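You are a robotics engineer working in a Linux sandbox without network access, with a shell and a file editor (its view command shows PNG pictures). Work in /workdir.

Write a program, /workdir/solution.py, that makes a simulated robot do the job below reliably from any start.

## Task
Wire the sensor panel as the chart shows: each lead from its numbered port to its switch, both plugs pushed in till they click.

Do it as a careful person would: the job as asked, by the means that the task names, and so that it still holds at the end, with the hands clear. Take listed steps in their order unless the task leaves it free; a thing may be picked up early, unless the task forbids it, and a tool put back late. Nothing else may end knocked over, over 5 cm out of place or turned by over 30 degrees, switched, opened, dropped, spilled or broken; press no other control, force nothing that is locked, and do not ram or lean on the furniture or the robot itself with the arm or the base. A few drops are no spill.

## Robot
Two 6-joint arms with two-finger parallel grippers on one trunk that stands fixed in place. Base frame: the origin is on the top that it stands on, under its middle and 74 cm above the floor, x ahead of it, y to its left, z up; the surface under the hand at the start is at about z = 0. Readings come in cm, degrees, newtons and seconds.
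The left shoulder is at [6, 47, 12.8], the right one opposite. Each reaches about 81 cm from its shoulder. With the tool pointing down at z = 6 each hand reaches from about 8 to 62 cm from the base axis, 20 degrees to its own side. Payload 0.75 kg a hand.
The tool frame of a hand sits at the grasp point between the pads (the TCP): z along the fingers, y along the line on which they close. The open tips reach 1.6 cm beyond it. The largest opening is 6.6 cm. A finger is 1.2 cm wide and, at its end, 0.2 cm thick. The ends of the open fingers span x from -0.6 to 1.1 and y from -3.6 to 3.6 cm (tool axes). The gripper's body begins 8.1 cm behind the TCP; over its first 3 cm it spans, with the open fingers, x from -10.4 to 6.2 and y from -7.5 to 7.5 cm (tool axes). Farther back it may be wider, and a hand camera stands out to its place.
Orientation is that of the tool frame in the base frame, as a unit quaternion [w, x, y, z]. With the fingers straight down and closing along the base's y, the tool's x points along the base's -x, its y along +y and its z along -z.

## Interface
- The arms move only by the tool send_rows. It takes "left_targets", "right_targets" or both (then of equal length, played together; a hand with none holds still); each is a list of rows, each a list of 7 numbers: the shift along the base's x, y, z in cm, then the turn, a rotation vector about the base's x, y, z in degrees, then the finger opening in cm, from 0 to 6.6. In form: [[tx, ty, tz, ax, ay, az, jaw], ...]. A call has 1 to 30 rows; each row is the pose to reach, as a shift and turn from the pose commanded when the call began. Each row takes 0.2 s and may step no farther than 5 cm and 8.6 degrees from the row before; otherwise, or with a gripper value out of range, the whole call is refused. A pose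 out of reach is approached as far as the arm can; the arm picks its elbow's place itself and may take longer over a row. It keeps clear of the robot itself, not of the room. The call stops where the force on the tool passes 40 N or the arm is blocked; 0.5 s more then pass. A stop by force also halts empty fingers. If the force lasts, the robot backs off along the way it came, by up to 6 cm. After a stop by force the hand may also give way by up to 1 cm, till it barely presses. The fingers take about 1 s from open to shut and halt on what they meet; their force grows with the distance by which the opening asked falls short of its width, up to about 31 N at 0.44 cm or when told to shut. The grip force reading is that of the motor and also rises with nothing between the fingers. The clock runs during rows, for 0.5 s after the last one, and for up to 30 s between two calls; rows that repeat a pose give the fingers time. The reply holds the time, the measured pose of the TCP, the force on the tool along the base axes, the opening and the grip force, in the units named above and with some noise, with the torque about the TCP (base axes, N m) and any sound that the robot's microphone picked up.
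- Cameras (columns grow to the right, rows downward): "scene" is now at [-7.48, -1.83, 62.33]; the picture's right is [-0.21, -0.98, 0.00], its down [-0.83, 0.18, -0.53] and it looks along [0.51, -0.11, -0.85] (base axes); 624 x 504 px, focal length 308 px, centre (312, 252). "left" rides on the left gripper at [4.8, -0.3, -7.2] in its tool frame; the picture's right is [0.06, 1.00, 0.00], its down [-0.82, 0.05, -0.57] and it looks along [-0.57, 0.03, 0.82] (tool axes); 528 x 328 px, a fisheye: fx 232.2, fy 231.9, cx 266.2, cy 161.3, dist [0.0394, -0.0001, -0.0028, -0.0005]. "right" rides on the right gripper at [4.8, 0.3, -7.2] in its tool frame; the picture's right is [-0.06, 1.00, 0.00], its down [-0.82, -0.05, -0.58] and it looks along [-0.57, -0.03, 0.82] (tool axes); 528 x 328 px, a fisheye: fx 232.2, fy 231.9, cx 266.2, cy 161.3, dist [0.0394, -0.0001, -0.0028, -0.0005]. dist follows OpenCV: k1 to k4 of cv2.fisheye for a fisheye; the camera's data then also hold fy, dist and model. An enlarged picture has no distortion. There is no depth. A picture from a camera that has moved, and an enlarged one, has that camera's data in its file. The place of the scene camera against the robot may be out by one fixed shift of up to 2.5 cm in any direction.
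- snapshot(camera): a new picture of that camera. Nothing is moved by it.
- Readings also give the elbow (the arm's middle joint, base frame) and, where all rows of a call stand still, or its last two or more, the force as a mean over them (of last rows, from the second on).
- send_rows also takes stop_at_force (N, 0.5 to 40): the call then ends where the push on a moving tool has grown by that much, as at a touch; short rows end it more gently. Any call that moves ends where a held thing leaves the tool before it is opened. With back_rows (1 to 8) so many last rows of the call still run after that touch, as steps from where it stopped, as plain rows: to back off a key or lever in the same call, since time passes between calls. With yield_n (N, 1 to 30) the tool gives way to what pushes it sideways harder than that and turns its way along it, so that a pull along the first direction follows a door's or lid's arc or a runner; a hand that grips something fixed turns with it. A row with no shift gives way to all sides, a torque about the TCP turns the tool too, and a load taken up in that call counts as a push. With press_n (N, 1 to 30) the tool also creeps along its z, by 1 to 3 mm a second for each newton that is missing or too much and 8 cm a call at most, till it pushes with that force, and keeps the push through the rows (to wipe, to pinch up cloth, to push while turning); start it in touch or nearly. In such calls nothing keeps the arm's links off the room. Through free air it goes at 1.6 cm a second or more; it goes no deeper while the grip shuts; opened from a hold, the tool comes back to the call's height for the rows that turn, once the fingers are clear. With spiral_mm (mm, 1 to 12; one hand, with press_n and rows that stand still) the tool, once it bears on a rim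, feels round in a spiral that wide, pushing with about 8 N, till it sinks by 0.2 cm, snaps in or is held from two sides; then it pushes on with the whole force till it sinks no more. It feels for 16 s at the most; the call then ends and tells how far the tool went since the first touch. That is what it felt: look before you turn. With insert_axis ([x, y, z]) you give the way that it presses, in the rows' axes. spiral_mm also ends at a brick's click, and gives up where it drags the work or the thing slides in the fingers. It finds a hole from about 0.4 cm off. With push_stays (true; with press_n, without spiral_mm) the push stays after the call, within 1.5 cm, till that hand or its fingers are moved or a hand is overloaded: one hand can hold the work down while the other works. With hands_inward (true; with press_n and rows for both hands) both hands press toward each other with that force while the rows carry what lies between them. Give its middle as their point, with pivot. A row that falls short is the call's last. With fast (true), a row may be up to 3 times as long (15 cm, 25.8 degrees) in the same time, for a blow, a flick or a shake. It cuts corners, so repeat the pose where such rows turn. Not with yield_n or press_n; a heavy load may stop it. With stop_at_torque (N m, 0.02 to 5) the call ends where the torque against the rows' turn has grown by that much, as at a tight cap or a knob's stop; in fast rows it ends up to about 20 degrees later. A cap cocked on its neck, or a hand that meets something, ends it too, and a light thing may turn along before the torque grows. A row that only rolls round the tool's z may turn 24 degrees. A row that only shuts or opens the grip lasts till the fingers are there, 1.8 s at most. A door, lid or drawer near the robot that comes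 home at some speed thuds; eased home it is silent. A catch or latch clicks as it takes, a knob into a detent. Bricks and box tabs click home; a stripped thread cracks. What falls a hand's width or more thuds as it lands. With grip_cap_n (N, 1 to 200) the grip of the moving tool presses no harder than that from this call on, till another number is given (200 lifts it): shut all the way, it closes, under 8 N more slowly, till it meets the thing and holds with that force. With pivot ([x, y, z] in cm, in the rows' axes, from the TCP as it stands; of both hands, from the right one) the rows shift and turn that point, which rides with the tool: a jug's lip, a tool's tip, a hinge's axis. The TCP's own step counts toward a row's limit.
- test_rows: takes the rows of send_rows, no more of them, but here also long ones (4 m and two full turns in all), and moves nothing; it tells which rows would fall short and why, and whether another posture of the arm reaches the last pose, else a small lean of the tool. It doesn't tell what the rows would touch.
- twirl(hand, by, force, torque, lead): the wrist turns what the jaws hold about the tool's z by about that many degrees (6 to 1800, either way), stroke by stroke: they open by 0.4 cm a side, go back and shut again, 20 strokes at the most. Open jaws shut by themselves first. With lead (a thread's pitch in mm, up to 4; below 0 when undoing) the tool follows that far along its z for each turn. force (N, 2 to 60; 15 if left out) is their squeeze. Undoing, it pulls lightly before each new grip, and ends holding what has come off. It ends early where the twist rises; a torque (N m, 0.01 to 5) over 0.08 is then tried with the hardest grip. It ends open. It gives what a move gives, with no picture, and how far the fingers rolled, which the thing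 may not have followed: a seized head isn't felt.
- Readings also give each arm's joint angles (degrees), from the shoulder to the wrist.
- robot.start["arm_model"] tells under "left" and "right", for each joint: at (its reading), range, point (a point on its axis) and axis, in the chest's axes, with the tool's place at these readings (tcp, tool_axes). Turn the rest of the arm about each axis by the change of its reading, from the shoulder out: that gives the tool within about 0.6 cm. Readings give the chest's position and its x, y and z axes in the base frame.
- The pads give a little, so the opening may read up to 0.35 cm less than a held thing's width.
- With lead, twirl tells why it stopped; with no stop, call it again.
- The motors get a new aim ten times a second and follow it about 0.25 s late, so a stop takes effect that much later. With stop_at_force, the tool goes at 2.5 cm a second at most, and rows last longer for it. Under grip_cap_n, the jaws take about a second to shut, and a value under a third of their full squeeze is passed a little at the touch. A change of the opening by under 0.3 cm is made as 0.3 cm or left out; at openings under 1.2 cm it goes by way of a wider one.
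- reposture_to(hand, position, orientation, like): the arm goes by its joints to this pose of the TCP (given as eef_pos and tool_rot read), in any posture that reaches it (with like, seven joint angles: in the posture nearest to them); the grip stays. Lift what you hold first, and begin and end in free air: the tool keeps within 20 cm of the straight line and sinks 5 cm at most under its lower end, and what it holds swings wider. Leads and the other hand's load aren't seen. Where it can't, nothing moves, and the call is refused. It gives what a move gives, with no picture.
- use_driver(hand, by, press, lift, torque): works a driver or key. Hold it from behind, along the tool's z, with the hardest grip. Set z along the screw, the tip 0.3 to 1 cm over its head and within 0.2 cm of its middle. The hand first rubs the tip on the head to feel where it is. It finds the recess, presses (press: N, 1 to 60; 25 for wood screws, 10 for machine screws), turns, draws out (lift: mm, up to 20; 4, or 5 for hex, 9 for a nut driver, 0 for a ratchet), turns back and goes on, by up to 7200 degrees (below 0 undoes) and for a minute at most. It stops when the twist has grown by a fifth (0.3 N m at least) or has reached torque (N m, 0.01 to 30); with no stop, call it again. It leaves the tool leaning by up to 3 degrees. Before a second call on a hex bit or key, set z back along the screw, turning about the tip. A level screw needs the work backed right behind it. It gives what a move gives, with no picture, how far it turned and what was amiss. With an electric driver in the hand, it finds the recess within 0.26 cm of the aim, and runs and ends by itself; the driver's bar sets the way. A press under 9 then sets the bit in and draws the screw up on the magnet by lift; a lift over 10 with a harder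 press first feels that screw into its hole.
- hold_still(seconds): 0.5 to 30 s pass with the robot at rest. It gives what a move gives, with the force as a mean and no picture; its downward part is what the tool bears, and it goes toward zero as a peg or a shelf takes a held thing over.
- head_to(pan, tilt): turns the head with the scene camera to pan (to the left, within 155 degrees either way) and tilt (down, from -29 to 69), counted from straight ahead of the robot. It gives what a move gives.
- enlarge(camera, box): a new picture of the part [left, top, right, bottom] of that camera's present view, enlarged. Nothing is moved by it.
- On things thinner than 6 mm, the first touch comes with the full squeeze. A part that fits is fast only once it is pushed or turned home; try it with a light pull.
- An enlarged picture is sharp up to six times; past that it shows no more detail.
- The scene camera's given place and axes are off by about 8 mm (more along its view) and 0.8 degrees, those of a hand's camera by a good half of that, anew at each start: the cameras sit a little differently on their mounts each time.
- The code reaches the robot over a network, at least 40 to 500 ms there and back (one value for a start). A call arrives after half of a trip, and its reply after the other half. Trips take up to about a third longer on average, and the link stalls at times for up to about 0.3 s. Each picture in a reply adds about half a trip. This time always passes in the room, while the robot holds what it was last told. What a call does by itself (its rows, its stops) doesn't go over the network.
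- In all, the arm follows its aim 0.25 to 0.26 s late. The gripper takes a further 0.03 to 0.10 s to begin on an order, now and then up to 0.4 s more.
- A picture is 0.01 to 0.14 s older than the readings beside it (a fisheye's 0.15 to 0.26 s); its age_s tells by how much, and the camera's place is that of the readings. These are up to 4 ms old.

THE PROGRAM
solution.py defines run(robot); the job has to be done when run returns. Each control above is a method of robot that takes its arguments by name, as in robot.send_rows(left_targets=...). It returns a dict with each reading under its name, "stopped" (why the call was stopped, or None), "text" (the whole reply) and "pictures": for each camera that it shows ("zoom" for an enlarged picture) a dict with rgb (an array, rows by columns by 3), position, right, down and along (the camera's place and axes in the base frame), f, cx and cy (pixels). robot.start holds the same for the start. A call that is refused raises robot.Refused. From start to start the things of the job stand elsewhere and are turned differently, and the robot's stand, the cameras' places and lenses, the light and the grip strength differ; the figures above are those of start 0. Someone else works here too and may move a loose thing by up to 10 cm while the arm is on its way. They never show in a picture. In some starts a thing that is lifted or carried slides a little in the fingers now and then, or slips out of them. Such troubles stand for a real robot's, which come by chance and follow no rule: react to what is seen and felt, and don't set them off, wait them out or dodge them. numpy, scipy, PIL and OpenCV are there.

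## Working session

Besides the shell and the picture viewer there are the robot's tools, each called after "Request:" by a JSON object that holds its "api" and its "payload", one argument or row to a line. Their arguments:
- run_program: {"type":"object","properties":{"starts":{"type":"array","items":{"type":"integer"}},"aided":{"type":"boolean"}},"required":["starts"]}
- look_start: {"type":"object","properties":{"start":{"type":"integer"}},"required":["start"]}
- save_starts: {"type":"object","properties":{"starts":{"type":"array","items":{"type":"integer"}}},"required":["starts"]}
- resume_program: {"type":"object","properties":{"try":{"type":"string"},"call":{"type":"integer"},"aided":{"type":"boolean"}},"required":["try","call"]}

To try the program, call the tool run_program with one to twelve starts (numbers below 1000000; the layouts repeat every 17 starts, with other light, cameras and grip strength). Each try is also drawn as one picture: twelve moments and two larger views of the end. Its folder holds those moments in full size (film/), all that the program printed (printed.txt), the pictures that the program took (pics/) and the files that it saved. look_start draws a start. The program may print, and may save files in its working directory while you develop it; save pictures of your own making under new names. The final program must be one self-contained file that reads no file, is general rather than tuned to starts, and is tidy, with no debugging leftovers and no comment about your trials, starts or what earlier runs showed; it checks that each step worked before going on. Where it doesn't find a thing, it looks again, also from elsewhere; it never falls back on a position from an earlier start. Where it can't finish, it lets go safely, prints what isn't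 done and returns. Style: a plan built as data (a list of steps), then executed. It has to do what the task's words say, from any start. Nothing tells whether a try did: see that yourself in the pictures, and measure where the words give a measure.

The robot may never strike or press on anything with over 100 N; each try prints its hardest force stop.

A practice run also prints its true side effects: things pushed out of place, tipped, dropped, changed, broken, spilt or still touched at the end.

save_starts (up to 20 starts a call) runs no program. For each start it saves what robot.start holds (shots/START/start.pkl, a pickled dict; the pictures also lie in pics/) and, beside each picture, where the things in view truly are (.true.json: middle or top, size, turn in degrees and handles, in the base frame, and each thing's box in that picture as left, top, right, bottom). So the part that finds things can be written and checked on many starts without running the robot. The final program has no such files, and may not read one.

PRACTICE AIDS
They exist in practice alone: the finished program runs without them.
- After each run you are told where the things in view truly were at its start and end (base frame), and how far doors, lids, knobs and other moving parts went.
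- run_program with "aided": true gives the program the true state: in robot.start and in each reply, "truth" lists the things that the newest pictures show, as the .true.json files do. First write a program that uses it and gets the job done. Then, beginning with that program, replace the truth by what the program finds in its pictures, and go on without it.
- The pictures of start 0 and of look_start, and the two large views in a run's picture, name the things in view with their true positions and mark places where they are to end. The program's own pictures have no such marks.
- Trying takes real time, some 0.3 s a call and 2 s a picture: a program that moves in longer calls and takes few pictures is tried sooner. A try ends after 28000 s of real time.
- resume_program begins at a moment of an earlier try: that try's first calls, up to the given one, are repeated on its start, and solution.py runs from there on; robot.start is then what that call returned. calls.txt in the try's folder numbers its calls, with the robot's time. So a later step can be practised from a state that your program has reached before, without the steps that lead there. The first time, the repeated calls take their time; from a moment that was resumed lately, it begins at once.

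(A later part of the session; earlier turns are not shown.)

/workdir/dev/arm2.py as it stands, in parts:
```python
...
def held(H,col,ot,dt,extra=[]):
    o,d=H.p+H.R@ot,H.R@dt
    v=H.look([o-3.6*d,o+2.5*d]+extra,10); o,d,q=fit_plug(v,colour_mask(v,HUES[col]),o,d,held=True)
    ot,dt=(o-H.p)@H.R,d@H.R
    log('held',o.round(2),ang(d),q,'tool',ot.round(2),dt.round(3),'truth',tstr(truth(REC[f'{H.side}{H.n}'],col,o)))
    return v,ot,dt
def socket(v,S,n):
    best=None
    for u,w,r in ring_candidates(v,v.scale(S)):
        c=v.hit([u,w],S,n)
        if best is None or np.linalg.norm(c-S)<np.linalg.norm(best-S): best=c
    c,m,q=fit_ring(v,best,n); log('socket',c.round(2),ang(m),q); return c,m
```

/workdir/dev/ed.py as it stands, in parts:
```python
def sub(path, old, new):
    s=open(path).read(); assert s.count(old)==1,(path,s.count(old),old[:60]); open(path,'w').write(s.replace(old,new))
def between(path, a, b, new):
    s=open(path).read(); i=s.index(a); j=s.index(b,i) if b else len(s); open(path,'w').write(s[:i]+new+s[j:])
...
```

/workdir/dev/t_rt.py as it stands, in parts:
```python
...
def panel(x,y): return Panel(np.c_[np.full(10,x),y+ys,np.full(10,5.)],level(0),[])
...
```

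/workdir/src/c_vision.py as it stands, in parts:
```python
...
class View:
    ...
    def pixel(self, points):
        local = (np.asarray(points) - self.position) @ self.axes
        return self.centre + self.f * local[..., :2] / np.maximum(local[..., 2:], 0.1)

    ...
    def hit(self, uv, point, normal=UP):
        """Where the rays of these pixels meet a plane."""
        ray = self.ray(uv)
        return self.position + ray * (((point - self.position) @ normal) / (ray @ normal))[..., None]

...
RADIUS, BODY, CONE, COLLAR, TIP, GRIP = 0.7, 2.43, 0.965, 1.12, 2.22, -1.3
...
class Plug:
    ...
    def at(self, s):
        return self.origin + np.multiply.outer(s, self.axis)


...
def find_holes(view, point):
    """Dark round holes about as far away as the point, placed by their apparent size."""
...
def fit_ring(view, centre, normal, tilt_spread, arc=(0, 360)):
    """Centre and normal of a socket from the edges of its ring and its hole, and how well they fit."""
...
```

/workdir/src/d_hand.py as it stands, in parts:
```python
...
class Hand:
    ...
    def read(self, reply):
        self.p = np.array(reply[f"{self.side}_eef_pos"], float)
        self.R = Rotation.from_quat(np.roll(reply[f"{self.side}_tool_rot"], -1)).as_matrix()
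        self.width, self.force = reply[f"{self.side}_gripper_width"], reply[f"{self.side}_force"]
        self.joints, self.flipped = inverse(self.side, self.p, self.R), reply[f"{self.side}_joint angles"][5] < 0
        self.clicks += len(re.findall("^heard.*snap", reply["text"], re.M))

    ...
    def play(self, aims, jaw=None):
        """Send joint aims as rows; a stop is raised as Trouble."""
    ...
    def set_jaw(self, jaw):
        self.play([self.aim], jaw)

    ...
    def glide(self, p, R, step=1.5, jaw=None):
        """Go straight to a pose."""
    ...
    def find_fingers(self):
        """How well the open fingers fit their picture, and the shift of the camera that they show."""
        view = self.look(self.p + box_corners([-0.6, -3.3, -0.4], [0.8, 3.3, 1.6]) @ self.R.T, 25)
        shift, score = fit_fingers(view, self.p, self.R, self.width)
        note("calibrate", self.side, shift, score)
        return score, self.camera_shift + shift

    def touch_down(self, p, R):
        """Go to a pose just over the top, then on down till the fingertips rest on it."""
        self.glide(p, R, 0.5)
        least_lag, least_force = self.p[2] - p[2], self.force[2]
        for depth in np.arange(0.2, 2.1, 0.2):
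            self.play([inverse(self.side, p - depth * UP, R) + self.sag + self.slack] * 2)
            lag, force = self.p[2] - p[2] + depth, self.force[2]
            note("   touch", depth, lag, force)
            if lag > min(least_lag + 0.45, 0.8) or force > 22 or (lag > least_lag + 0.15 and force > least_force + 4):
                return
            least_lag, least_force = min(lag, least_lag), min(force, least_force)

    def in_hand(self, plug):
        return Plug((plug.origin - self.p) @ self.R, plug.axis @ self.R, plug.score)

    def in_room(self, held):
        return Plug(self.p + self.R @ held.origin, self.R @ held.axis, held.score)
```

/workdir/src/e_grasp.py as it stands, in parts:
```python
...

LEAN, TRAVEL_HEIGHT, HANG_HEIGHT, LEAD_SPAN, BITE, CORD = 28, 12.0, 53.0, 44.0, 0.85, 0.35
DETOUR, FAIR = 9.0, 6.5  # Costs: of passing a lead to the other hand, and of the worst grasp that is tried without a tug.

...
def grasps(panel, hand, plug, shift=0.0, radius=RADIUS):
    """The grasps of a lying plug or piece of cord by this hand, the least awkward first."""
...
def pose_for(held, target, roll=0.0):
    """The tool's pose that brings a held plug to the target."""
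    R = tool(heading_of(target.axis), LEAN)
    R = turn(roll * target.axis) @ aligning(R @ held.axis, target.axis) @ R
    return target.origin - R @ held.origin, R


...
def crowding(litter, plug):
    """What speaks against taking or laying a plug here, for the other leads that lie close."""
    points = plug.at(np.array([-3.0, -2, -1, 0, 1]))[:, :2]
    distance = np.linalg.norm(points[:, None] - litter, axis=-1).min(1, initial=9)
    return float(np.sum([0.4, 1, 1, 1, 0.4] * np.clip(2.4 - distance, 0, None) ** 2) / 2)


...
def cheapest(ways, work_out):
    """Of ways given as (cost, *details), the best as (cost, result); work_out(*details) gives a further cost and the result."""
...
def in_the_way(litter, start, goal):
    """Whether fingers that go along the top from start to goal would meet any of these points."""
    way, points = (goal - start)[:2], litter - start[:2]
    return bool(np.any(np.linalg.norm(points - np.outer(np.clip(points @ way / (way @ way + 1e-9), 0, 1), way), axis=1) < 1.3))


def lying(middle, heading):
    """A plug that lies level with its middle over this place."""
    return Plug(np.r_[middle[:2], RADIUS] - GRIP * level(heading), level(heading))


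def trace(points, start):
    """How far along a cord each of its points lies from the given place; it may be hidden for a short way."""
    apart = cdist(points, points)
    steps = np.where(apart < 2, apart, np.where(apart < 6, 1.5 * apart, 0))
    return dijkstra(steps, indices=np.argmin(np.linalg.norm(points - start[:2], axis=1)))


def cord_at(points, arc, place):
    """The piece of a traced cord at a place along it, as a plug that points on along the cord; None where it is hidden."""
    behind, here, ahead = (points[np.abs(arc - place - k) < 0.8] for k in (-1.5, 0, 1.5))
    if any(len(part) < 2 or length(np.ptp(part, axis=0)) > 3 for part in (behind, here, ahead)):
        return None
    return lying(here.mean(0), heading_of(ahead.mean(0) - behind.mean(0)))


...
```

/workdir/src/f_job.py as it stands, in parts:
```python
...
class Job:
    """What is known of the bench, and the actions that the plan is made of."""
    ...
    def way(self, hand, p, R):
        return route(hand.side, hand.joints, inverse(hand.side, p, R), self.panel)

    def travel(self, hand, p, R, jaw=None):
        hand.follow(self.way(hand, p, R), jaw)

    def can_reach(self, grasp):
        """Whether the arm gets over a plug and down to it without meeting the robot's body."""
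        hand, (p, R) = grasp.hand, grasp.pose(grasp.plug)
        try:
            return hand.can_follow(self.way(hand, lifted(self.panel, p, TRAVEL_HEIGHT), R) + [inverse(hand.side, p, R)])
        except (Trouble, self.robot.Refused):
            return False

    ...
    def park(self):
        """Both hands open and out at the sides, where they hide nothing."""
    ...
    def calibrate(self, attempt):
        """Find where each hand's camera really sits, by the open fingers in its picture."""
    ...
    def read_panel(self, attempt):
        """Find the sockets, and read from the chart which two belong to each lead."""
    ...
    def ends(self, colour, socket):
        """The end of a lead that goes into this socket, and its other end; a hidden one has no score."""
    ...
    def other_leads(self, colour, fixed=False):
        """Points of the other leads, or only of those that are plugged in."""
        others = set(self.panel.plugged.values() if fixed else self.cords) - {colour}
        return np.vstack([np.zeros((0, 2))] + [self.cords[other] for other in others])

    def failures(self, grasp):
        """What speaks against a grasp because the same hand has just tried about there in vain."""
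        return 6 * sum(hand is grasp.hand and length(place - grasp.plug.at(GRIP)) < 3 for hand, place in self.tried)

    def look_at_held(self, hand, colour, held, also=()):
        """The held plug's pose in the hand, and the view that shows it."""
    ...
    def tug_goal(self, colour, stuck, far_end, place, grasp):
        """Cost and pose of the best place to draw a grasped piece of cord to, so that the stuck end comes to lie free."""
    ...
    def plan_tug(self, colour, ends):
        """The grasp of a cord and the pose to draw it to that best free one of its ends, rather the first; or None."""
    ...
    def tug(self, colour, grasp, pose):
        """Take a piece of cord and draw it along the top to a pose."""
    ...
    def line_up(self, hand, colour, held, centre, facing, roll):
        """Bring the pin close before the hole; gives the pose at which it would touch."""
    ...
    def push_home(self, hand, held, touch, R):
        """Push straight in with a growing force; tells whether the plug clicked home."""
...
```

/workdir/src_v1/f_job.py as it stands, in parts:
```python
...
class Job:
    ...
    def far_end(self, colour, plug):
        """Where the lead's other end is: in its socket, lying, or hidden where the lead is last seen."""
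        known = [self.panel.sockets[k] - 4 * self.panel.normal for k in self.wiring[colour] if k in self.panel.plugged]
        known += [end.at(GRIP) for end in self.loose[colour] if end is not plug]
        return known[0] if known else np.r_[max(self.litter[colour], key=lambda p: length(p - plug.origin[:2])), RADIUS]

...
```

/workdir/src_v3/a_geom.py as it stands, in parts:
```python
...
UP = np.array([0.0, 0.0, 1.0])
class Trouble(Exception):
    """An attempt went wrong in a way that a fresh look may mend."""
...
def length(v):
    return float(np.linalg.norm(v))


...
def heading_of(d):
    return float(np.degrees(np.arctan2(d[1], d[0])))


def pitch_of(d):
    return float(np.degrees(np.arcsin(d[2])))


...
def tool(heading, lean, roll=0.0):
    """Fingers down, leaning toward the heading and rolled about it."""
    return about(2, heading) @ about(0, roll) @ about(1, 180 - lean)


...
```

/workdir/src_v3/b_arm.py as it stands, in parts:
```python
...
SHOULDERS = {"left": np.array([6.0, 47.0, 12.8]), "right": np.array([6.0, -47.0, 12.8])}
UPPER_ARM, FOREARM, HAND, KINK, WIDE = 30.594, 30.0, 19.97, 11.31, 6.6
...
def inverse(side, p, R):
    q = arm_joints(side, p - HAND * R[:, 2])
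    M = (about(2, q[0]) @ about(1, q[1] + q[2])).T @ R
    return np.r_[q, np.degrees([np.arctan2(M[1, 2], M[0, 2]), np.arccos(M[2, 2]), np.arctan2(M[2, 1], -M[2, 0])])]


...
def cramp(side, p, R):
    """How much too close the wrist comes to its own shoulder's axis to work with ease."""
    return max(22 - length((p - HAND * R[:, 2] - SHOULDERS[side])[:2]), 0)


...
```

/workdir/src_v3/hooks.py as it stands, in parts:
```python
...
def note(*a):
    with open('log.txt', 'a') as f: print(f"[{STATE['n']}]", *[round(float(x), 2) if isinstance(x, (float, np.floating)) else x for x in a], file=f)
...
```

```bash
cd /workdir && sed -n 1,330p src/f_job.py
```

```text
# ---------------------------------------------------------------- the job

class Job:
    """What is known of the bench, and the actions that the plan is made of."""

    def __init__(self, robot):
        self.robot = robot
        self.hands = [Hand(robot, side) for side in SHOULDERS]
        self.scene = self.panel = None
        self.gaze = self.first_gaze = None
        self.scene_shift = np.zeros(3)
        self.wiring, self.loose, self.cords, self.first_outs = {}, {}, {}, {}
        self.tugs, self.tried, self.unseated = Counter(), [], set()

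    # ------------------------------------------------------------ moving about

    def way(self, hand, p, R):
        return route(hand.side, hand.joints, inverse(hand.side, p, R), self.panel)

    def travel(self, hand, p, R, jaw=None):
        hand.follow(self.way(hand, p, R), jaw)

    def can_reach(self, grasp):
        """Whether the arm gets over a plug and down to it without meeting the robot's body."""
        hand, (p, R) = grasp.hand, grasp.pose(grasp.plug)
        try:
            return hand.can_follow(self.way(hand, lifted(self.panel, p, TRAVEL_HEIGHT), R) + [inverse(hand.side, p, R)])
        except (Trouble, self.robot.Refused):
            return False

    def rise(self, hand):
        if hand.p[2] < TRAVEL_HEIGHT - 2:
            hand.glide(lifted(self.panel, hand.p, TRAVEL_HEIGHT), hand.R, 2)

    def park(self):
        """Both hands open and out at the sides, where they hide nothing."""
        for hand in sorted(self.hands, key=lambda hand: hand.p[2]):
            home = np.array([24 if self.panel else 30, np.sign(SHOULDERS[hand.side][1]) * 49, 27])
            if hand.flipped:
                self.rise(hand)
                hand.unflip(home, tool(0, 0))
            if length(hand.p - home) > 4 or hand.width < WIDE - 0.5:
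                self.rise(hand)
                self.travel(hand, home, tool(0, 0), WIDE)

    def set_down(self, hand):
        """Lower what is in the hand to the top, clear of the panel."""
        hand.relax()
        if hand.p[2] > 3:
            spot = hand.p - np.clip(13 - self.panel.gap(hand.p), 0, None) * self.panel.normal
            if hand.p[2] > TRAVEL_HEIGHT + 3:
                self.travel(hand, np.r_[spot[:2], TRAVEL_HEIGHT], tool(heading_of(spot - SHOULDERS[hand.side]), LEAN / 2))
            else:
                hand.glide(spot, hand.R)
            hand.glide(np.r_[hand.p[:2], 2.6], hand.R)

    def let_go(self, attempt):
        """After trouble: set down what is in the hand, or at last just open it, and get clear."""
        for hand in self.hands:
            if hand.jaw < 1:
                if hand.width > 0.25 and attempt < 2:
                    self.set_down(hand)
                hand.set_jaw(2.6)
        self.park()

    # ------------------------------------------------------------ looking

    def zoom(self, low, high):
        """An enlarged picture from the head of a box in the room."""
        uv = self.scene.pixel(box_corners(low, high) - self.scene_shift)
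        box = np.clip([uv.min(0), uv.max(0)], 0, self.scene.size).ravel()
        return View(self.robot.enlarge(camera="scene", box=[int(b) for b in box])["pictures"]["zoom"], self.scene_shift)

    def turn_head(self, gaze):
        """Look at the bench in one of a few ways."""
        if gaze != self.gaze:
            pan, tilt = [(0, 56), (0, 49), (12, 58), (-12, 58), (0, 63)][gaze % 5]
            self.robot.head_to(pan=pan, tilt=tilt)
            self.gaze, self.scene = gaze, View(self.robot.snapshot(camera="scene")["pictures"]["scene"])

    def calibrate(self, attempt):
        """Find where each hand's camera really sits, by the open fingers in its picture."""
        self.park()
        for hand in self.hands:
            finds = [hand.find_fingers()]
            for heading, lean in ((30, 0), (0, -20), (-30, -20)):
                if finds[-1][0] < 0.6:
                    self.travel(hand, hand.p, tool(heading * np.sign(hand.p[1]), lean))
                    finds.append(hand.find_fingers())
            score, hand.camera_shift = max(finds, key=lambda find: find[0])
            if score < 0.4:
                raise Trouble(f"the {hand.side} fingers can't be made out")
        return True

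    def read_panel(self, attempt):
        """Find the sockets, and read from the chart which two belong to each lead."""
        self.first_gaze = attempt
        self.turn_head(attempt)
        yellow = cv2.morphologyEx(self.scene.mask("yellow").astype(np.uint8), cv2.MORPH_OPEN, np.ones((3, 3)))
        count, _, sizes, centres = cv2.connectedComponentsWithStats(yellow)
        if count < 2:
            raise Trouble("the panel's hub isn't in view")
        hub = self.scene.hit(centres[1 + np.argmax(sizes[1:, cv2.CC_STAT_AREA])], 7 * UP)
        found, normal = find_sockets([self.zoom(hub + [-8, a, -4], hub + [6, b, 5]) for a, b in ((-4, 30), (-36, 2))], hub)
        labels = [socket_label(view, centre, normal) for centre, view in found]
        rows = read_chart(self.zoom(hub + [10, -30, -7], hub + [22, 30, 29]), hub + [18, 0, 12])
        colours, ports, switches = zip(*rows)
        ports = match_labels(ports, {k: form for k, (port, form) in enumerate(labels) if port})
        switches = match_labels(switches, {k: form for k, (port, form) in enumerate(labels) if not port})
        self.wiring = {colour: (switch, port) for colour, port, switch in zip(colours, ports, switches)}
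        self.panel = Panel(np.array([centre for centre, _ in found]), normal, labels)
        note("wiring", self.wiring, self.panel.sockets[0], heading_of(normal))
        return True

    def measure_panel(self, attempt):
        """Correct the head camera's place by what the hands' cameras see of the panel."""
        sockets, normal = self.panel.sockets, self.panel.normal
        shifts = []
        for hand in self.hands:
            between = (sockets[1:] + sockets[:-1]) / 2
            middle = between[np.argmin(np.abs(between[:, 1] - (0.12 + 0.06 * attempt) * SHOULDERS[hand.side][1]))]
            R = tool(heading_of(normal), LEAN)
            self.travel(hand, lifted(self.panel, middle - 12 * normal, TRAVEL_HEIGHT + 2), R)
            hand.glide(hand.p - 4 * UP, R)
            view = hand.look(middle + box_corners([0, -11, -2], [0, 11, 2]))
            offsets = [centre - sockets[k] for centre, _, k in sockets_in(view, middle, normal, self.panel.labels) if k is not None]
            if not offsets or length(np.median(offsets, 0)) > 7:
                raise Trouble(f"the {hand.side} hand doesn't see the sockets")
            shifts.append(np.median(offsets, 0))
            self.park()
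        shift = np.mean(shifts, 0) * [1, 1, 0]
        note("scene shift", shift, shifts)
        self.scene_shift, self.panel.sockets = self.scene_shift + shift, sockets + shift
        for hand, own in zip(self.hands, shifts):
            hand.panel_shift = own - shift
        return True

    def survey(self, attempt=0):
        """Find all loose plugs and where the leads lie, and see that the plugged ones are still in."""
        self.park()
        self.turn_head(self.first_gaze + attempt)
        panel = self.panel
        front = panel.sockets[:, 0].max()
        views = [self.zoom([2, a, 0], [front + 4, b, 6]) for a, b in ((-5, 54), (-54, 5))]
        bodies = {k: panel.sockets[k] - np.outer(np.linspace(1.6, 3.6, 8), panel.normal) for k in panel.plugged}
        for k, body in bodies.items():
            shares = [sample(cv2.dilate(view.mask(panel.plugged[k]).astype(np.float32), disc(0.5 * view.scale(body[0]))), view.pixel(body)).mean()
                      for view in views if view.inside(view.pixel(body)).all()]
            if shares and max(shares) < 0.35:
                print(f"The {panel.plugged.pop(k)} plug has come out of its socket.")
                self.unseated.discard(k)
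        for colour in self.wiring:
            found, points = [], []
            for view in views:
                taken = np.reshape([view.hit(view.pixel(bodies[k][4]), RADIUS * UP) for k in panel.plugged], (-1, 3))

                def on_top(p):
                    return (panel.gap(p) > -9) & ~panel.hides(view.position, p)

                found += lying_plugs(view, colour, lambda p: on_top(p) & (cdist(p, taken).min(1, initial=9) > 1.7))
                points.append(cord_points(view, colour, on_top))
            self.cords[colour] = np.unique(np.vstack(points), axis=0)
            ends = []
            for plug in sorted(found, key=lambda plug: -plug.score):
                if plug.score > 0.7 and all(length(plug.at(GRIP) - end.at(GRIP)) > 2 for end in ends):
                    ends.append(plug)
            self.loose[colour] = ends[:sum(k not in panel.plugged for k in self.wiring[colour])]
        if not attempt:
            self.check_seating()
        note("survey", {c[0]: [(*np.round(p.at(GRIP)[:2]).astype(int).tolist(), round(heading_of(p.axis)), round(p.score, 2)) for p in e] for c, e in self.loose.items() if e})
        return True

    def check_seating(self):
        """Look closely whether any plug stands out farther than the others, or than it did when it had just clicked."""
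        view, outs = None, {}
        for socket, colour in sorted(self.panel.plugged.items()):
            home = self.panel.seated(socket)
            if view is None or not view.inside(view.pixel(home.at(np.array([-4, 1.5]))), 30).all():
                view = self.zoom(home.origin - [6, 17, 1], home.origin + [4, 2.5, 1])
            seen = fit_plug(view, colour, home)
            if seen.score > 0.4:
                outs[socket] = (home.origin - view.hit(view.pixel(seen.origin), home.origin)) @ home.axis
        changes = {socket: out - self.first_outs.setdefault(socket, out) for socket, out in outs.items()}
        self.unseated = {socket for socket in outs if outs[socket] - np.median([0, *outs.values()]) > 0.2
                         or changes[socket] - np.median([0, *changes.values()]) > 0.12}
        note("  seat", " ".join(f"{k}:{outs[k]:.2f}({changes[k]:.2f})" for k in outs), self.unseated)

    def ends(self, colour, socket):
        """The end of a lead that goes into this socket, and its other end; a hidden one has no score."""
        panel, cord = self.panel, self.cords[colour]
        other = sum(self.wiring[colour]) - socket
        ends = list(self.loose[colour])
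        if other in panel.plugged:
            ends.append(panel.seated(other))
        if not ends or not len(cord):
            raise Trouble(f"no {colour} plug is in view")
        if len(ends) == 1:
            arc = np.nan_to_num(trace(cord, ends[0].at(GRIP)), posinf=0)
            last, before = (cord[np.argsort(np.abs(arc - arc.max() + k))[:8]].mean(0) for k in (0, 3))
            ends.insert(0, lying(last, heading_of(last - before)))
        if other not in panel.plugged:
            ends.sort(key=lambda end: end.origin[1] * (socket - other))
        return ends

    def other_leads(self, colour, fixed=False):
        """Points of the other leads, or only of those that are plugged in."""
        others = set(self.panel.plugged.values() if fixed else self.cords) - {colour}
        return np.vstack([np.zeros((0, 2))] + [self.cords[other] for other in others])

    def failures(self, grasp):
        """What speaks against a grasp because the same hand has just tried about there in vain."""
        return 6 * sum(hand is grasp.hand and length(place - grasp.plug.at(GRIP)) < 3 for hand, place in self.tried)

    def look_at_held(self, hand, colour, held, also=()):
        """The held plug's pose in the hand, and the view that shows it."""
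        if hand.width < 1:
            raise Trouble(f"the {colour} plug has slipped out")
        guess = hand.in_room(held)
        view = hand.look([guess.at(-3.6), guess.at(TIP + 0.3), *also])
        held = hand.in_hand(fit_plug(view, colour, guess, held=True))
        note("   held", held.origin, held.axis, round(held.score, 2), "w", hand.width)
        return held, view

    # ------------------------------------------------------------ handling

    def hover(self, grasp):
        """Bring the open hand over a plug; gives the view from there."""
        hand, plug = grasp.hand, grasp.plug
        p, R = grasp.pose(plug)
        self.tried.append((hand, plug.at(GRIP)))
        self.travel(hand, lifted(self.panel, p, max(TRAVEL_HEIGHT, p[2] + 7)), R, WIDE)
        hand.glide(lifted(self.panel, p, p[2] + 6.3), R)
        hand.learn_sag()
        return hand.look(plug.at(GRIP) + box_corners([-4.5, -4.5, 0], [4.5, 4.5, 0]))

    def pick(self, colour, grasp, wary=False):
        """Take a plug from the top or out of a socket and lift it; gives its pose in the hand. If wary, a crossed one is left."""
        def possible(other):
            p, R = other.pose(seen)
            q = inverse(hand.side, p, R)
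            return leeway(q) > 0 and grasp_room(panel, p - shift, R, other.opening()) > 0.3 and hand.can_follow([q])

        hand, plug, panel = grasp.hand, grasp.plug, self.panel
        note("pick", colour, hand.side, grasp.skew, grasp.lean, grasp.roll, round(grasp.cost, 1), "gap", round(panel.gap(plug.at(GRIP)), 1))
        view = self.hover(grasp)
        found = lying_plugs(view, colour, lambda points: np.linalg.norm(points - plug.at(GRIP), axis=1) < 4.5, plug.origin[2])
        if not found or found[0].score < 0.5:
            raise Trouble(f"the {colour} plug isn't where it was")
        seen = fit_plug(view, colour, found[0])
        shift = (seen.at(GRIP) - plug.at(GRIP)) * [1, 1, 0]
        note("   seen", seen.origin, round(heading_of(seen.axis)), round(pitch_of(seen.axis)), round(found[0].score, 2), round(seen.score, 2), "shift", shift)
        if length(shift) > 4 or level(heading_of(seen.axis)) @ plug.axis < 0.9:
            raise Trouble(f"the {colour} plug has moved")
        if not possible(grasp):
            alike = (other for other in grasps(panel, hand, seen, shift) if abs(other.skew - grasp.skew) < 35)
            grasp = next(filter(possible, islice(alike, 10)), None)
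            if grasp is None:
                raise Trouble(f"the {colour} plug is out of reach")
            note("   regrasp", grasp.skew, grasp.lean, grasp.roll)
        p, R = grasp.pose(seen)
        hand.prepare(p, R, p - approach(panel, p, R, 1))
        hand.place(approach(panel, p - shift, R, 2.8) + shift, R, max(grasp.opening(), 4.0), share=1)
        view = hand.look([seen.at(s) + side * across(seen.axis)[0] for s in (-4.5, 2.5) for side in (-2, 2)])
        seen = fit_plug(view, colour, seen)
        note("   seen", seen.origin, round(heading_of(seen.axis)), round(pitch_of(seen.axis)), round(seen.score, 2))
        if seen.score < 0.3:
            raise Trouble(f"the {colour} plug isn't where it was")
        if wary and crossed(view, colour, seen, -3.4):
            raise Trouble(f"another lead lies across the {colour} plug")
        along, opening = best_hold(view, colour, seen, grasp)
        p, R = grasp.pose(seen, along)
        hand.place(approach(panel, p, R, 1.8), R, opening)
        hand.glide(p, R, 0.5)
        note("   down", hand.p - p, "z", hand.p[2])
        hand.set_jaw(0)
        note("   shut", hand.width, hand.p - p)
        if not 1 < hand.width < 1.45:
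            hand.set_jaw(opening)
            raise Trouble(f"the fingers didn't close on the {colour} plug alone")
        if panel.gap(hand.p) < 7:
            hand.glide(lifted(panel, hand.p, max(hand.p[2], 2.6)), hand.R, 1)
        self.rise(hand)
        hand.learn_sag()
        held, view = self.look_at_held(hand, colour, usual_hold(grasp, along))
        if held.score < 0.4:
            held = usual_hold(grasp, along)
        if crossed(view, colour, hand.in_room(held), -2.4):
            raise Trouble(f"another lead came up with the {colour} plug")
        self.tried, self.tugs[colour] = [], 0
        return held

    def lift_out(self, hand, p, R):
        """Lift the whole lead clear of the others, then lay it over them on the way down to a pose."""
        shoulder = SHOULDERS[hand.side]
        up = np.array([min(hand.p[0], 24), hand.p[1], 26])
        if leeway(inverse(hand.side, up, hand.R)) > 0 and hand.can_follow([inverse(hand.side, up, hand.R)]):
            hand.glide(up, hand.R, 2)
        span = np.array([max(18, self.panel.sockets[:, 0].mean() - 18), p[1] - 30 * np.sign(shoulder[1]), 0]) - shoulder * [1, 1, 0]
        top = shoulder * [1, 1, 0] + np.clip(length(span), 38, 57) * unit(span) + HANG_HEIGHT * UP
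        turned = tool(heading_of(span), 86)
        hand.sweep(self.way(hand, top, turned))
        spin = turn_vector(R @ turned.T)
        hand.sweep([inverse(hand.side, top + (p - top) * [np.sin(a), np.sin(a), 1 - np.cos(a)], turn(spin * a * 2 / np.pi) @ turned)
                    for a in np.linspace(0, np.pi / 2, 21)[1:]])

    def lay_down(self, hand, colour, held, near, far_end, taker):
        """Lay the held plug on a free spot near a given pose, where the taker can grasp it squarely."""
        panel, litter = self.panel, self.other_leads(colour)
        spots = []
        for gap, y, heading in product(range(11, 28, 2), range(-39, 40, 3), range(-135, 136, 15)):
            middle = np.array([panel.sockets[:, 0].mean() - gap, y, RADIUS])
            span = (middle - far_end.at(-4)) * [1, 1, 0]
            if length(span) < LEAD_SPAN - 3 and middle[0] > 11:
                bend = abs(wrap(heading - heading_of(span)))
                cost = length(middle - near.at(GRIP)) / 8 + (wrap(heading - heading_of(near.axis)) / 90) ** 2 + (bend / 90) ** 2
                spots.append((cost, middle, heading))

        def work_out(middle, heading):
            spot = lying(middle, heading)
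            pose = pose_for(held, spot)
            cost = pose_cost(panel, hand.side, *pose, 3.0)
            return cost if cost == np.inf else cost + crowding(litter, spot) + square_cost(panel, taker, spot), pose

        cost, pose = cheapest(spots, work_out)
        if cost == np.inf:
            raise Trouble(f"no place to lay the {colour} plug")
        p, R = pose
        note("lay", p, round(heading_of(R @ held.axis)))
        self.travel(hand, lifted(panel, p, TRAVEL_HEIGHT), R)
        hand.glide(p + 2 * UP, R)
```

```bash
cd /workdir && sed -n '331,$p' src/f_job.py
```

```text
        hand.learn_sag()
        hand.glide(p + 0.3 * UP, R, 0.6)
        hand.set_jaw(2.8)
        self.rise(hand)

    def tug_goal(self, colour, stuck, far_end, place, grasp):
        """Cost and pose of the best place to draw a grasped piece of cord to, so that the stuck end comes to lie free."""
        def work_out(goal, turned, comes):
            cost = pose_cost(panel, hand.side, goal, turned, 3.0)
            if cost == np.inf or abs(inverse(hand.side, goal, turned)[5] - inverse(hand.side, p, R)[5]) > 120:
                return np.inf, None
            return cost + min(grasp_cost(panel, taker, comes) for taker in self.hands), (goal, turned)

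        hand, panel, start, end = grasp.hand, self.panel, grasp.plug.at(GRIP), stuck.at(GRIP)
        litter, fixed = self.other_leads(colour), self.other_leads(colour, fixed=True)
        (p, R), ways = grasp.pose(grasp.plug), []
        for x, y in product(range(9, 38, 2), range(-41, 42, 2)):
            middle = np.array([x, y, RADIUS])
            drawn = length(end - middle) - place
            slack = far_end[2] < 3 or length(middle - far_end) < LEAD_SPAN - place
            if 4 < drawn < 24 and slack and panel.gap(middle) > 7 and not in_the_way(fixed, start, middle):
                comes = lying(end - drawn * unit(end - middle), heading_of(end - middle))
                turned = about(2, wrap(heading_of(end - middle) - heading_of(end - start))) @ R
                cost = ((drawn - 11) / 6) ** 2 + crowding(litter, comes) + 0.3 * max(10 - panel.gap(comes.origin), 0)
                cost += max(length(end - far_end) - length(comes.origin - far_end), 0) / 4 + 1.5 * in_the_way(litter, start, middle)
                ways.append((cost, p + middle - start + UP, turned, comes))
        return cheapest(ways, work_out)

    def plan_tug(self, colour, ends):
        """The grasp of a cord and the pose to draw it to that best free one of its ends, rather the first; or None."""
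        def work_out(stuck, far_end, place, grasp):
            cost, pose = self.tug_goal(colour, stuck, far_end, place, grasp) if self.can_reach(grasp) else (np.inf, None)
            return cost, (grasp, pose)

        cord, litter, ways = self.cords[colour], self.other_leads(colour), []
        for extra, (stuck, other) in ((0, ends), (2, ends[::-1])):
            arc = trace(cord, stuck.at(GRIP))
            for place in range(5, 31, 2) if stuck.origin[2] < 3 else ():
                piece = cord_at(cord, arc, place)
                for heading, hand in product((0, 180), self.hands) if piece else ():
                    turned = lying(piece.at(GRIP), heading_of(piece.axis) + heading)
                    for grasp in islice(grasps(self.panel, hand, turned, radius=CORD), 1):
                        cost = extra + abs(place - 7) / 4 + cramp(hand.side, *grasp.pose(turned)) / 2 + crowding(litter, turned)
                        ways.append((cost + grasp.cost + self.failures(grasp), stuck, other.at(GRIP), place, grasp))
        cost, tug = cheapest(sorted(ways, key=lambda way: way[0])[:20], work_out)
        note("   plan_tug", len(ways), cost)
        return tug

    def tug(self, colour, grasp, pose):
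        """Take a piece of cord and draw it along the top to a pose."""
        hand, piece, panel = grasp.hand, grasp.plug, self.panel
        note("tug", colour, piece.at(GRIP), round(heading_of(piece.axis)), hand.side, grasp.skew, grasp.lean, grasp.roll, "gap", round(panel.gap(piece.at(GRIP)), 1), "to", pose[0])
        goal, turned = pose
        piece = find_cord(self.hover(grasp), colour, piece, 4.5)
        shift = piece.origin - grasp.plug.origin
        p, R = grasp.pose(piece)
        hand.prepare(p, R, -UP)
        hand.place(approach(panel, p - shift, R, 2.8) + shift, R, max(grasp.opening(), 4.0), share=1)
        view = hand.look(piece.at(GRIP) + box_corners([-3, -3, 0], [3, 3, 0]))
        piece = find_cord(view, colour, piece, 2)
        p, R = grasp.pose(piece)
        note("   cord", shift, piece.origin - grasp.plug.origin)
        hand.place(approach(panel, p, R, 1.8), R, best_hold(view, colour, piece, grasp)[1])
        hand.touch_down(approach(panel, p, R, 0.8), R)
        hand.set_jaw(0)
        note("   shut", hand.width, hand.p - p)
        if hand.width < 0.2:
            raise Trouble(f"the fingers missed the {colour} cord")
        if panel.gap(hand.p) < 7:
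            hand.glide(lifted(panel, hand.p, hand.p[2] + 0.6), R, 1)
        hand.glide(hand.p + 0.4 * (goal - hand.p) + 0.6 * UP, R)
        hand.glide(goal, turned, 1)
        hand.set_jaw(2.4)
        self.rise(hand)

    def find_socket(self, hand, colour, held, socket, roll):
        """Look along the held plug for the socket, told by its label or else by its place."""
        panel, normal = self.panel, self.panel.normal
        centre = panel.sockets[socket] + hand.panel_shift
        spacing = np.sort(np.linalg.norm(panel.sockets - panel.sockets[socket], axis=1))[1]
        for aside in (0, -1.2, 1.2, -2.2, 2.2):
            p, R = pose_for(held, Plug(centre - (TIP + 4) * normal - 0.9 * UP + aside * panel.left, normal), roll)
            hand.prepare(p, R, normal)
            hand.place(p, R, share=1)
            held, view = self.look_at_held(hand, colour, held, [centre + 4.3 * UP])
            for seen, facing, label in sockets_in(view, centre, normal, panel.labels):
                near = np.all(np.abs((seen - centre) @ np.c_[normal, panel.left, UP]) < [3, 0.45 * spacing, 2])
                if label == socket or (label is None and near):
                    return held, seen, facing
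                if label is not None:
                    centre = seen + panel.sockets[socket] - panel.sockets[label]
        raise Trouble("the socket isn't where it was expected")

    def line_up(self, hand, colour, held, centre, facing, roll):
        """Bring the pin close before the hole; gives the pose at which it would touch."""
        R = pose_for(held, Plug(centre, facing), roll)[1]
        for step, (gap, drop) in enumerate([(2.2, 0.7), (0.9, 0), (0.4, 0), (0.3, 0), (0.3, 0), (0.3, 0)]):
            hand.place(centre - gap * facing - drop * UP - R @ held.at(TIP), R)
            held, view = self.look_at_held(hand, colour, held, [centre + 2 * UP])
            if drop:
                holes = view.hit(view.pixel(find_holes(view, centre)), centre, facing)
                centre = min(holes, key=lambda hole: length(hole - centre), default=centre)
                centre, facing, score = fit_ring(view, centre, facing, 2)
                R = pose_for(held, Plug(centre, facing), roll)[1]
            else:
                centre, _, score = fit_ring(view, centre, facing, 0.01, (0, 181))
            miss = centre - hand.in_room(held).at(TIP)
            aside = miss - (miss @ facing) * facing
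            note("   ring", centre, round(heading_of(facing), 1), round(pitch_of(facing), 1), round(score, 2), "miss", round(miss @ facing, 2), aside)
            if held.score < 0.35 or score < 0.35:
                raise Trouble("the pin or the socket can't be seen well")
            if step >= 2 and length(aside) < 0.03 + 0.02 * step:
                break
        return held, centre, hand.p + aside + (miss @ facing) * self.panel.normal, R

    def push_home(self, hand, held, touch, R):
        """Push straight in with a growing force; tells whether the plug clicked home."""
        normal, clicks = self.panel.normal, hand.clicks
        hand.glide(touch, R, 0.15)
        offset, steer = hand.sag + hand.way * BAND / 2, np.zeros(6)
        for force in range(2, 25, 2):
            depth = (hand.p - touch) @ normal
            if hand.clicks > clicks or (force > 8 and depth < 0.15):
                break
            line = inverse(hand.side, touch + depth * normal, R)
            steer -= 0.3 * (hand.joints - line)
            load = joint_torques(hand.side, line, held.at(GRIP), force * normal) / STIFFNESS
            aim = inverse(hand.side, touch + (depth + 0.2) * normal, R) + offset + load + steer
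            try:
                hand.play([(hand.aim + aim) / 2, aim, aim])
            except Trouble:
                break
            note("   push", force, hand.p - touch, turn_vector(hand.R @ R.T), hand.clicks > clicks)
        hand.relax()
        return hand.clicks > clicks

    def insert(self, hand, colour, held, socket, roll, whole):
        """Carry a held plug to its socket and push it home; whole tells that its lead is to be lifted out first."""
        panel = self.panel
        note("insert", colour, socket, hand.side, roll)
        centre = panel.sockets[socket] + hand.panel_shift
        p, R = pose_for(held, Plug(centre - (TIP + 5) * panel.normal, panel.normal), roll)
        (self.lift_out if whole else self.travel)(hand, lifted(panel, p, TRAVEL_HEIGHT), R)
        hand.glide(p, R)
        hand.learn_sag()
        held, centre, facing = self.find_socket(hand, colour, held, socket, roll)
        for _ in range(3):
            held, centre, touch, R = self.line_up(hand, colour, held, centre, facing, roll)
            if self.push_home(hand, held, touch, R):
                panel.plugged[socket] = colour
                self.first_outs.pop(socket, None)
                hand.set_jaw(2.1)
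                hand.glide(hand.p - 3 * hand.R[:, 2], hand.R, 1)
                self.rise(hand)
                return
            hand.glide(touch - 2 * panel.normal, R, 0.5)
            held = self.look_at_held(hand, colour, held)[0]
        raise Trouble(f"the {colour} plug didn't click in")

    # ------------------------------------------------------------ the step for one plug

    def entry(self, hand, sockets, held=None):
        """Cost, roll and socket of this hand's best way into one of these sockets, rather into the first."""
        ways = [(*best_entry(self.panel, hand, socket, held), socket) for socket in sockets]
        return min((cost + DETOUR / 2 * rank, roll, socket) for rank, (cost, roll, socket) in enumerate(ways))

    def choose_grasp(self, colour, ends, sockets):
        """The best grasp of one of these ends, or None; a hand that can't go on to a socket counts as a detour."""
        def cost(grasp):
            return grasp.cost + (detours[grasp.hand] if abs(grasp.lean - LEAN) < 10 else DETOUR)

        detours = {hand: min(self.entry(hand, sockets)[0], DETOUR) for hand in self.hands}
        choices = [grasp for hand, end in product(self.hands, ends) for grasp in islice(grasps(self.panel, hand, end), 8)]
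        for grasp in choices:
            grasp.cost += min(crowding(self.other_leads(colour), grasp.plug), 8) + self.failures(grasp)
        return next(filter(self.can_reach, sorted(choices, key=cost)[:12]), None)

    def reseat(self, colour, socket):
        """Draw a plug that isn't home out of its socket and push it in anew."""
        print(f"The {colour} plug isn't home in its socket.")
        panel = self.panel
        del panel.plugged[socket]
        try:
            grasp = self.choose_grasp(colour, [panel.seated(socket)], [socket])
            if not grasp:
                raise Trouble(f"the {colour} plug can't be taken in its socket")
            held = self.pick(colour, grasp)
        except Trouble:
            panel.plugged[socket] = colour
            raise
        self.unseated.discard(socket)
        self.insert(grasp.hand, colour, held, socket, best_entry(panel, grasp.hand, socket, held)[1], False)

    def plug_in(self, attempt, colour, socket):
        """Bring one end of a lead into its socket, or else to a better place to start from."""
        panel = self.panel
        self.survey(attempt // 3)
        if socket in self.unseated:
            self.reseat(colour, socket)
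        if socket in panel.plugged:
            return True
        plug, other = self.ends(colour, socket)
        sockets = [socket] + [k for k in self.wiring[colour] if k != socket and k not in panel.plugged]
        grasp = self.choose_grasp(colour, [end for end in (plug, other) if end.score], sockets)
        if grasp and grasp.plug is other:
            plug, other = other, plug
        if not grasp or grasp.cost > FAIR + 5 * self.tugs[colour]:
            self.tugs[colour] += 1
            tug = self.plan_tug(colour, (plug, other))
            if tug:
                self.tug(colour, *tug)
                return False
        if not grasp:
            raise Trouble(f"the {colour} lead can't be taken where it lies")
        hand, taker = grasp.hand, min(self.hands, key=lambda hand: self.entry(hand, sockets))
        held = self.pick(colour, grasp, wary=self.tugs[colour] < 2)
        cost, roll, target = self.entry(hand, sockets, held)
        if held.score and hand.width < 1.45 and cost < DETOUR and well_held(held):
            self.insert(hand, colour, held, target, roll, whole=len(sockets) > 1)
        else:
            self.lay_down(hand, colour, held, plug, other, taker)
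        return socket in panel.plugged

    def open_sockets(self):
        return [(colour, socket) for colour, pair in self.wiring.items() for socket in pair
                if socket not in self.panel.plugged or socket in self.unseated]


# ---------------------------------------------------------------- the plan

FIRST_STEPS = [(Job.calibrate,), (Job.read_panel,), (Job.measure_panel,), (Job.survey,)]


def wiring_steps(job):
    """Lead by lead, the one nearest to the panel first: its switch, then its port; at last a check."""
    def distance(item):
        return np.mean([job.panel.gap(end.origin) for end in job.loose[item[0]]] or 0)

    return [(Job.plug_in, *item) for item in sorted(job.open_sockets(), key=distance)] + [(Job.survey,)]


def execute(job, plan, attempts=8):
    """Do each step till it reports that it is done; gives the steps that never did."""
    failed = []
    for step in plan:
        action, *arguments = step
        for attempt in range(attempts):
            note("==", action.__name__, *arguments, attempt)
            try:
                if action(job, attempt, *arguments):
                    break
            except (Trouble, job.robot.Refused) as trouble:
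                print(f"{action.__name__}: {trouble}")
                note("!!", trouble)
                recover(job)
        else:
            failed.append(step)
    return failed


def recover(job):
    for attempt in range(4):
        try:
            return job.let_go(attempt)
        except (Trouble, job.robot.Refused) as trouble:
            print(f"let_go: {trouble}")
            note("!!", trouble)


def run(robot):
    job = Job(robot)
    for step in FIRST_STEPS:
        if execute(job, [step]):
            print(f"Nothing is wired: {step[0].__name__} failed.")
            return
    for _ in range(3):
        if job.open_sockets():
            execute(job, wiring_steps(job))
    recover(job)
    for colour, socket in job.open_sockets():
        print(f"Not done: the {colour} lead isn't in socket {socket + 1} from the left.")
    if not job.open_sockets():
        print("All leads are plugged in as the chart shows.")
```

```bash
cd /workdir && rm -rf src_v4 && cp -r src src_v4 && cat dev/ed.py build.py src/hooks.py sm.sh lg.sh && cat > /tmp/e1.py <<'EOF'
exec(open('dev/ed.py').read())
between(J, "    def calibrate(self, attempt):", "    def read_panel(self, attempt):", '''    def calibrate(self, attempt):
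        """Find where each hand's camera really sits, by the open fingers in its picture with the bare top behind them."""
        for hand in self.hands:
            finds, side = [], np.sign(SHOULDERS[hand.side][1])
            for x, y, heading in ((22, 34, 0), (22, 30, -50), (20, 22, -20), (24, 40, 35), (16, 20, -80)):
                self.travel(hand, np.array([x, side * y, TRAVEL_HEIGHT + 2 * attempt]), tool(side * heading, 0), WIDE)
                finds.append(hand.find_fingers())
                if finds[-1][0] > 0.78:
                    break
            score, hand.camera_shift = max(finds, key=lambda find: find[0])
            if score < 0.7 - 0.1 * attempt:
                raise Trouble(f"the {hand.side} fingers can't be made out")
            self.park()
        return True

''')
sub(J, '''        hand.glide(p, R, 0.5)
        note("   down", hand.p - p, "z", hand.p[2])
        hand.set_jaw(0)
        note("   shut", hand.width, hand.p - p)
        if not 1 < hand.width < 1.45:
            hand.set_jaw(opening)
            raise Trouble(f"the fingers didn't close on the {colour} plug alone")
''', '''        for deeper in (0, 0.6):
            hand.glide(p - deeper * UP, R, 0.5)
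            note("   down", hand.p - p, "z", hand.p[2])
            hand.set_jaw(0)
            note("   shut", hand.width, hand.p - p)
            if 1 < hand.width < 1.45:
                break
            empty = hand.width < 0.2
            hand.set_jaw(opening)
            if deeper or not empty:
                raise Trouble(f"the fingers didn't close on the {colour} plug alone")
''')
between(J, "    def line_up(self", "    def push_home(self", '''    def line_up(self, hand, colour, held, centre, facing, roll):
        """Bring the pin close before the hole; gives the pose at which it would touch."""
        R, doubts = pose_for(held, Plug(centre, facing), roll)[1], 0
        for step, (gap, drop) in enumerate([(2.2, 0.7), (0.9, 0), (0.4, 0), (0.3, 0), (0.3, 0), (0.3, 0)]):
            hand.place(centre - gap * facing - drop * UP - R @ held.at(TIP), R)
            seen, view = self.look_at_held(hand, colour, held, [centre + 2 * UP])
            if drop:
                holes = view.hit(view.pixel(find_holes(view, centre)), centre, facing)
                *ring, score = fit_ring(view, min(holes, key=lambda hole: length(hole - centre), default=centre), facing, 2)
            else:
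                *ring, score = fit_ring(view, centre, facing, 0.01, (0, 181))
            if min(seen.score, score) < 0.35:
                note("   ring doubt", round(score, 2))
                doubts += 1
                if doubts > 1:
                    raise Trouble("the pin or the socket can't be seen well")
                continue
            held, (centre, facing) = seen, ring
            if drop:
                R = pose_for(held, Plug(centre, facing), roll)[1]
            miss = centre - hand.in_room(held).at(TIP)
            aside = miss - (miss @ facing) * facing
            touch = hand.p + aside + (miss @ facing) * self.panel.normal
            note("   ring", centre, round(heading_of(facing), 1), round(pitch_of(facing), 1), round(score, 2), "miss", round(miss @ facing, 2), aside)
            if step >= 2 and length(aside) < 0.03 + 0.02 * step:
                break
        return held, centre, touch, R

''')
sub(J, "def tug_goal(self, colour, stuck, far_end, place, grasp):", "def tug_goal(self, colour, stuck, far_end, place, slack, grasp):")
sub(J, '''            slack = far_end[2] < 3 or length(middle - far_end) < LEAD_SPAN - place
            if 4 < drawn < 24 and slack and panel.gap(middle) > 7 and not in_the_way(fixed, start, middle):
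''', '''            if 4 < drawn < 24 and length(middle - far_end) < slack and panel.gap(middle) > 7 and not in_the_way(fixed, start, middle):
''')
between(J, "    def plan_tug(self", "    def tug(self", '''    def plan_tug(self, colour, ends):
        """The grasp of a cord and the pose to draw it to that best free one of its ends, rather the first; or None."""
        def work_out(grasp, *details):
            cost, pose = self.tug_goal(colour, *details, grasp) if self.can_reach(grasp) else (np.inf, None)
            return cost, (grasp, pose)

        cord, litter, ways = self.cords[colour], self.other_leads(colour), []
        for extra, (stuck, other) in ((0, ends), (2, ends[::-1])):
            arc, back = trace(cord, stuck.at(GRIP)), trace(cord, other.at(GRIP))
            for place in range(5, 31, 2) if stuck.origin[2] < 3 else ():
                piece = cord_at(cord, arc, place)
                slack = np.inf if other.origin[2] < 3 else (back[np.abs(arc - place) < 0.8] + 2).min(initial=LEAD_SPAN - place)
                for heading, hand in product((0, 180), self.hands) if piece and slack > HANGING else ():
                    turned = lying(piece.at(GRIP), heading_of(piece.axis) + heading)
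                    for grasp in islice(grasps(self.panel, hand, turned, radius=CORD), 1):
                        cost = extra + abs(place - 7) / 4 + cramp(hand.side, *grasp.pose(turned)) / 2 + crowding(litter, turned)
                        ways.append((cost + grasp.cost + self.failures(grasp), grasp, stuck, other.at(GRIP), place, slack))
        return cheapest(sorted(ways, key=lambda way: way[0])[:20], work_out)[1]

''')
sub(G, "LEAN, TRAVEL_HEIGHT, HANG_HEIGHT, LEAD_SPAN, BITE, CORD = 28, 12.0, 53.0, 44.0, 0.85, 0.35\n",
 "LEAN, TRAVEL_HEIGHT, HANG_HEIGHT, BITE = 28, 12.0, 53.0, 0.85\nCORD, LEAD_SPAN, HANGING = 0.35, 44.0, 16.0  # A lead's radius, its reach, and how much of it hangs from a socket.\n")
between(H, "    def touch_down(self", "    def in_hand(self", '''    def touch_down(self, p, R):
        """Go to a pose just over the top, then on down till the fingertips rest on it, even as they shut."""
        def sink(depth):
            self.play([inverse(self.side, p - depth * UP, R) + self.sag + self.slack] * 2)
            note("   touch", depth, self.p[2] - p[2] + depth, self.force[2])
            return self.p[2] - p[2] + depth, self.force[2]

        self.glide(p, R, 0.5)
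        least_lag, least_force = self.p[2] - p[2], self.force[2]
        for depth in np.arange(0.2, 2.1, 0.2):
            lag, force = sink(depth)
            if lag > min(least_lag + 0.45, 0.8) or force > 22 or (lag > least_lag + 0.15 and force > least_force + 4):
                break
            least_lag, least_force = min(lag, least_lag), min(force, least_force)
        sink(depth + self.width / 2 * abs(R[2, 1]))

''')
EOF
python3 /tmp/e1.py && python3 build.py && python3 -c "import solution"
```

```text
def sub(path, old, new):
    s=open(path).read(); assert s.count(old)==1,(path,s.count(old),old[:60]); open(path,'w').write(s.replace(old,new))
def between(path, a, b, new):
    s=open(path).read(); i=s.index(a); j=s.index(b,i) if b else len(s); open(path,'w').write(s[:i]+new+s[j:])
V,A,H,G,J=('/workdir/src/'+n for n in ('c_vision.py','b_arm.py','d_hand.py','e_grasp.py','f_job.py'))
import glob,sys,re,py_compile,ast
src='\n\n'.join(open(f).read().rstrip('\n')+'\n' for f in sorted(glob.glob('/workdir/src/[a-z]_*.py')))
if 'final' in sys.argv:
    src=''.join(l for l in src.splitlines(True) if not l.lstrip().startswith('note('))
    src=src.replace('except Trouble as trouble:\n                break','except Trouble:\n                break')
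else:
    for f in sys.argv[1:]: src+='\n'+open(f).read()
    src+=open('/workdir/src/hooks.py').read()
open('/workdir/solution.py','w').write(src); py_compile.compile('/workdir/solution.py',doraise=True)

# dev hooks
np.set_printoptions(precision=2, suppress=True, linewidth=250)
STATE = dict(n=0, t=0, truth=None)
def note(*a):
    with open('log.txt', 'a') as f: print(f"[{STATE['n']}]", *[round(float(x), 2) if isinstance(x, (float, np.floating)) else x for x in a], file=f)
class Spy:
    def __init__(s, robot): s.r = robot; s.start = robot.start; s.Refused = robot.Refused
    def __getattr__(s, k):
        f = getattr(s.r, k)
        def call(**kw):
            r = f(**kw); STATE['n'] += 1; STATE['t'] = r.get('t', STATE['t']); STATE['truth'] = r.get('truth') or STATE['truth']
            ex = [l for l in r['text'].split('\n') if 'joints allow' not in l and not l.startswith(('left_', 'right_', 't:', 'chest', 'head ', 'stops so far', 'every row'))]
            if k in ('send_rows', 'test_rows') and ex: note('   **', ex)
            return r
        return call
_run = run
def run(robot):
    import traceback
    try: _run(Spy(robot))
    except Exception: note(traceback.format_exc()); raise
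    finally: note('end t', STATE['t'])
#!/bin/bash
# one-line summaries: sm.sh RUNPREFIX
for d in /workdir/runs/$1*; do echo "--- $(basename $d) picks $(grep -c '\] pick' $d/log.txt) tugs $(grep -c '\] tug' $d/log.txt) lays $(grep -c '\] lay' $d/log.txt) $(grep -o 'end t.*' $d/log.txt)"
grep -E '!!|heard: [^s]|Traceback|seat .*\{[0-9]' $d/log.txt | cut -c1-${w:-150}; done
#!/bin/bash
# compact log: lg.sh RUN [from] [to] ; full=1 for all
f=$(ls -d /workdir/runs/$1*)/log.txt
if [ -n "$full" ]; then pat='joints allow a turn about the tool.s z of: [^h]*$'; else pat='joints allow a turn about the tool.s z of: [^h]*$|   place|hold |  down|False$|  held|  ring|likeness|heard: snap|   seen|calibrate'; fi
awk -F'[][]' -v a=${2:-0} -v b=${3:-99999} '$2>=a && $2<=b' $f | grep -Ev "$pat" | cut -c1-${w:-170}
```

```bash
cd /workdir && cat > dev/cal.py <<'EOF'

def run(robot):
    job = Job(robot)
    for hand in job.hands:
        side = np.sign(SHOULDERS[hand.side][1]); out=[]
        for x, y, heading in ((22, 34, 0), (22, 30, -50), (20, 22, -20), (24, 40, 35), (16, 20, -80)):
            job.travel(hand, np.array([x, side * y, TRAVEL_HEIGHT]), tool(side * heading, 0), WIDE)
            s, sh = hand.find_fingers()
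            out.append(f"{s:.2f} {np.round(sh,2)}")
        print(hand.side, " | ".join(out))
        job.park()
EOF
python3 build.py dev/cal.py
```

```text
(no output)
```

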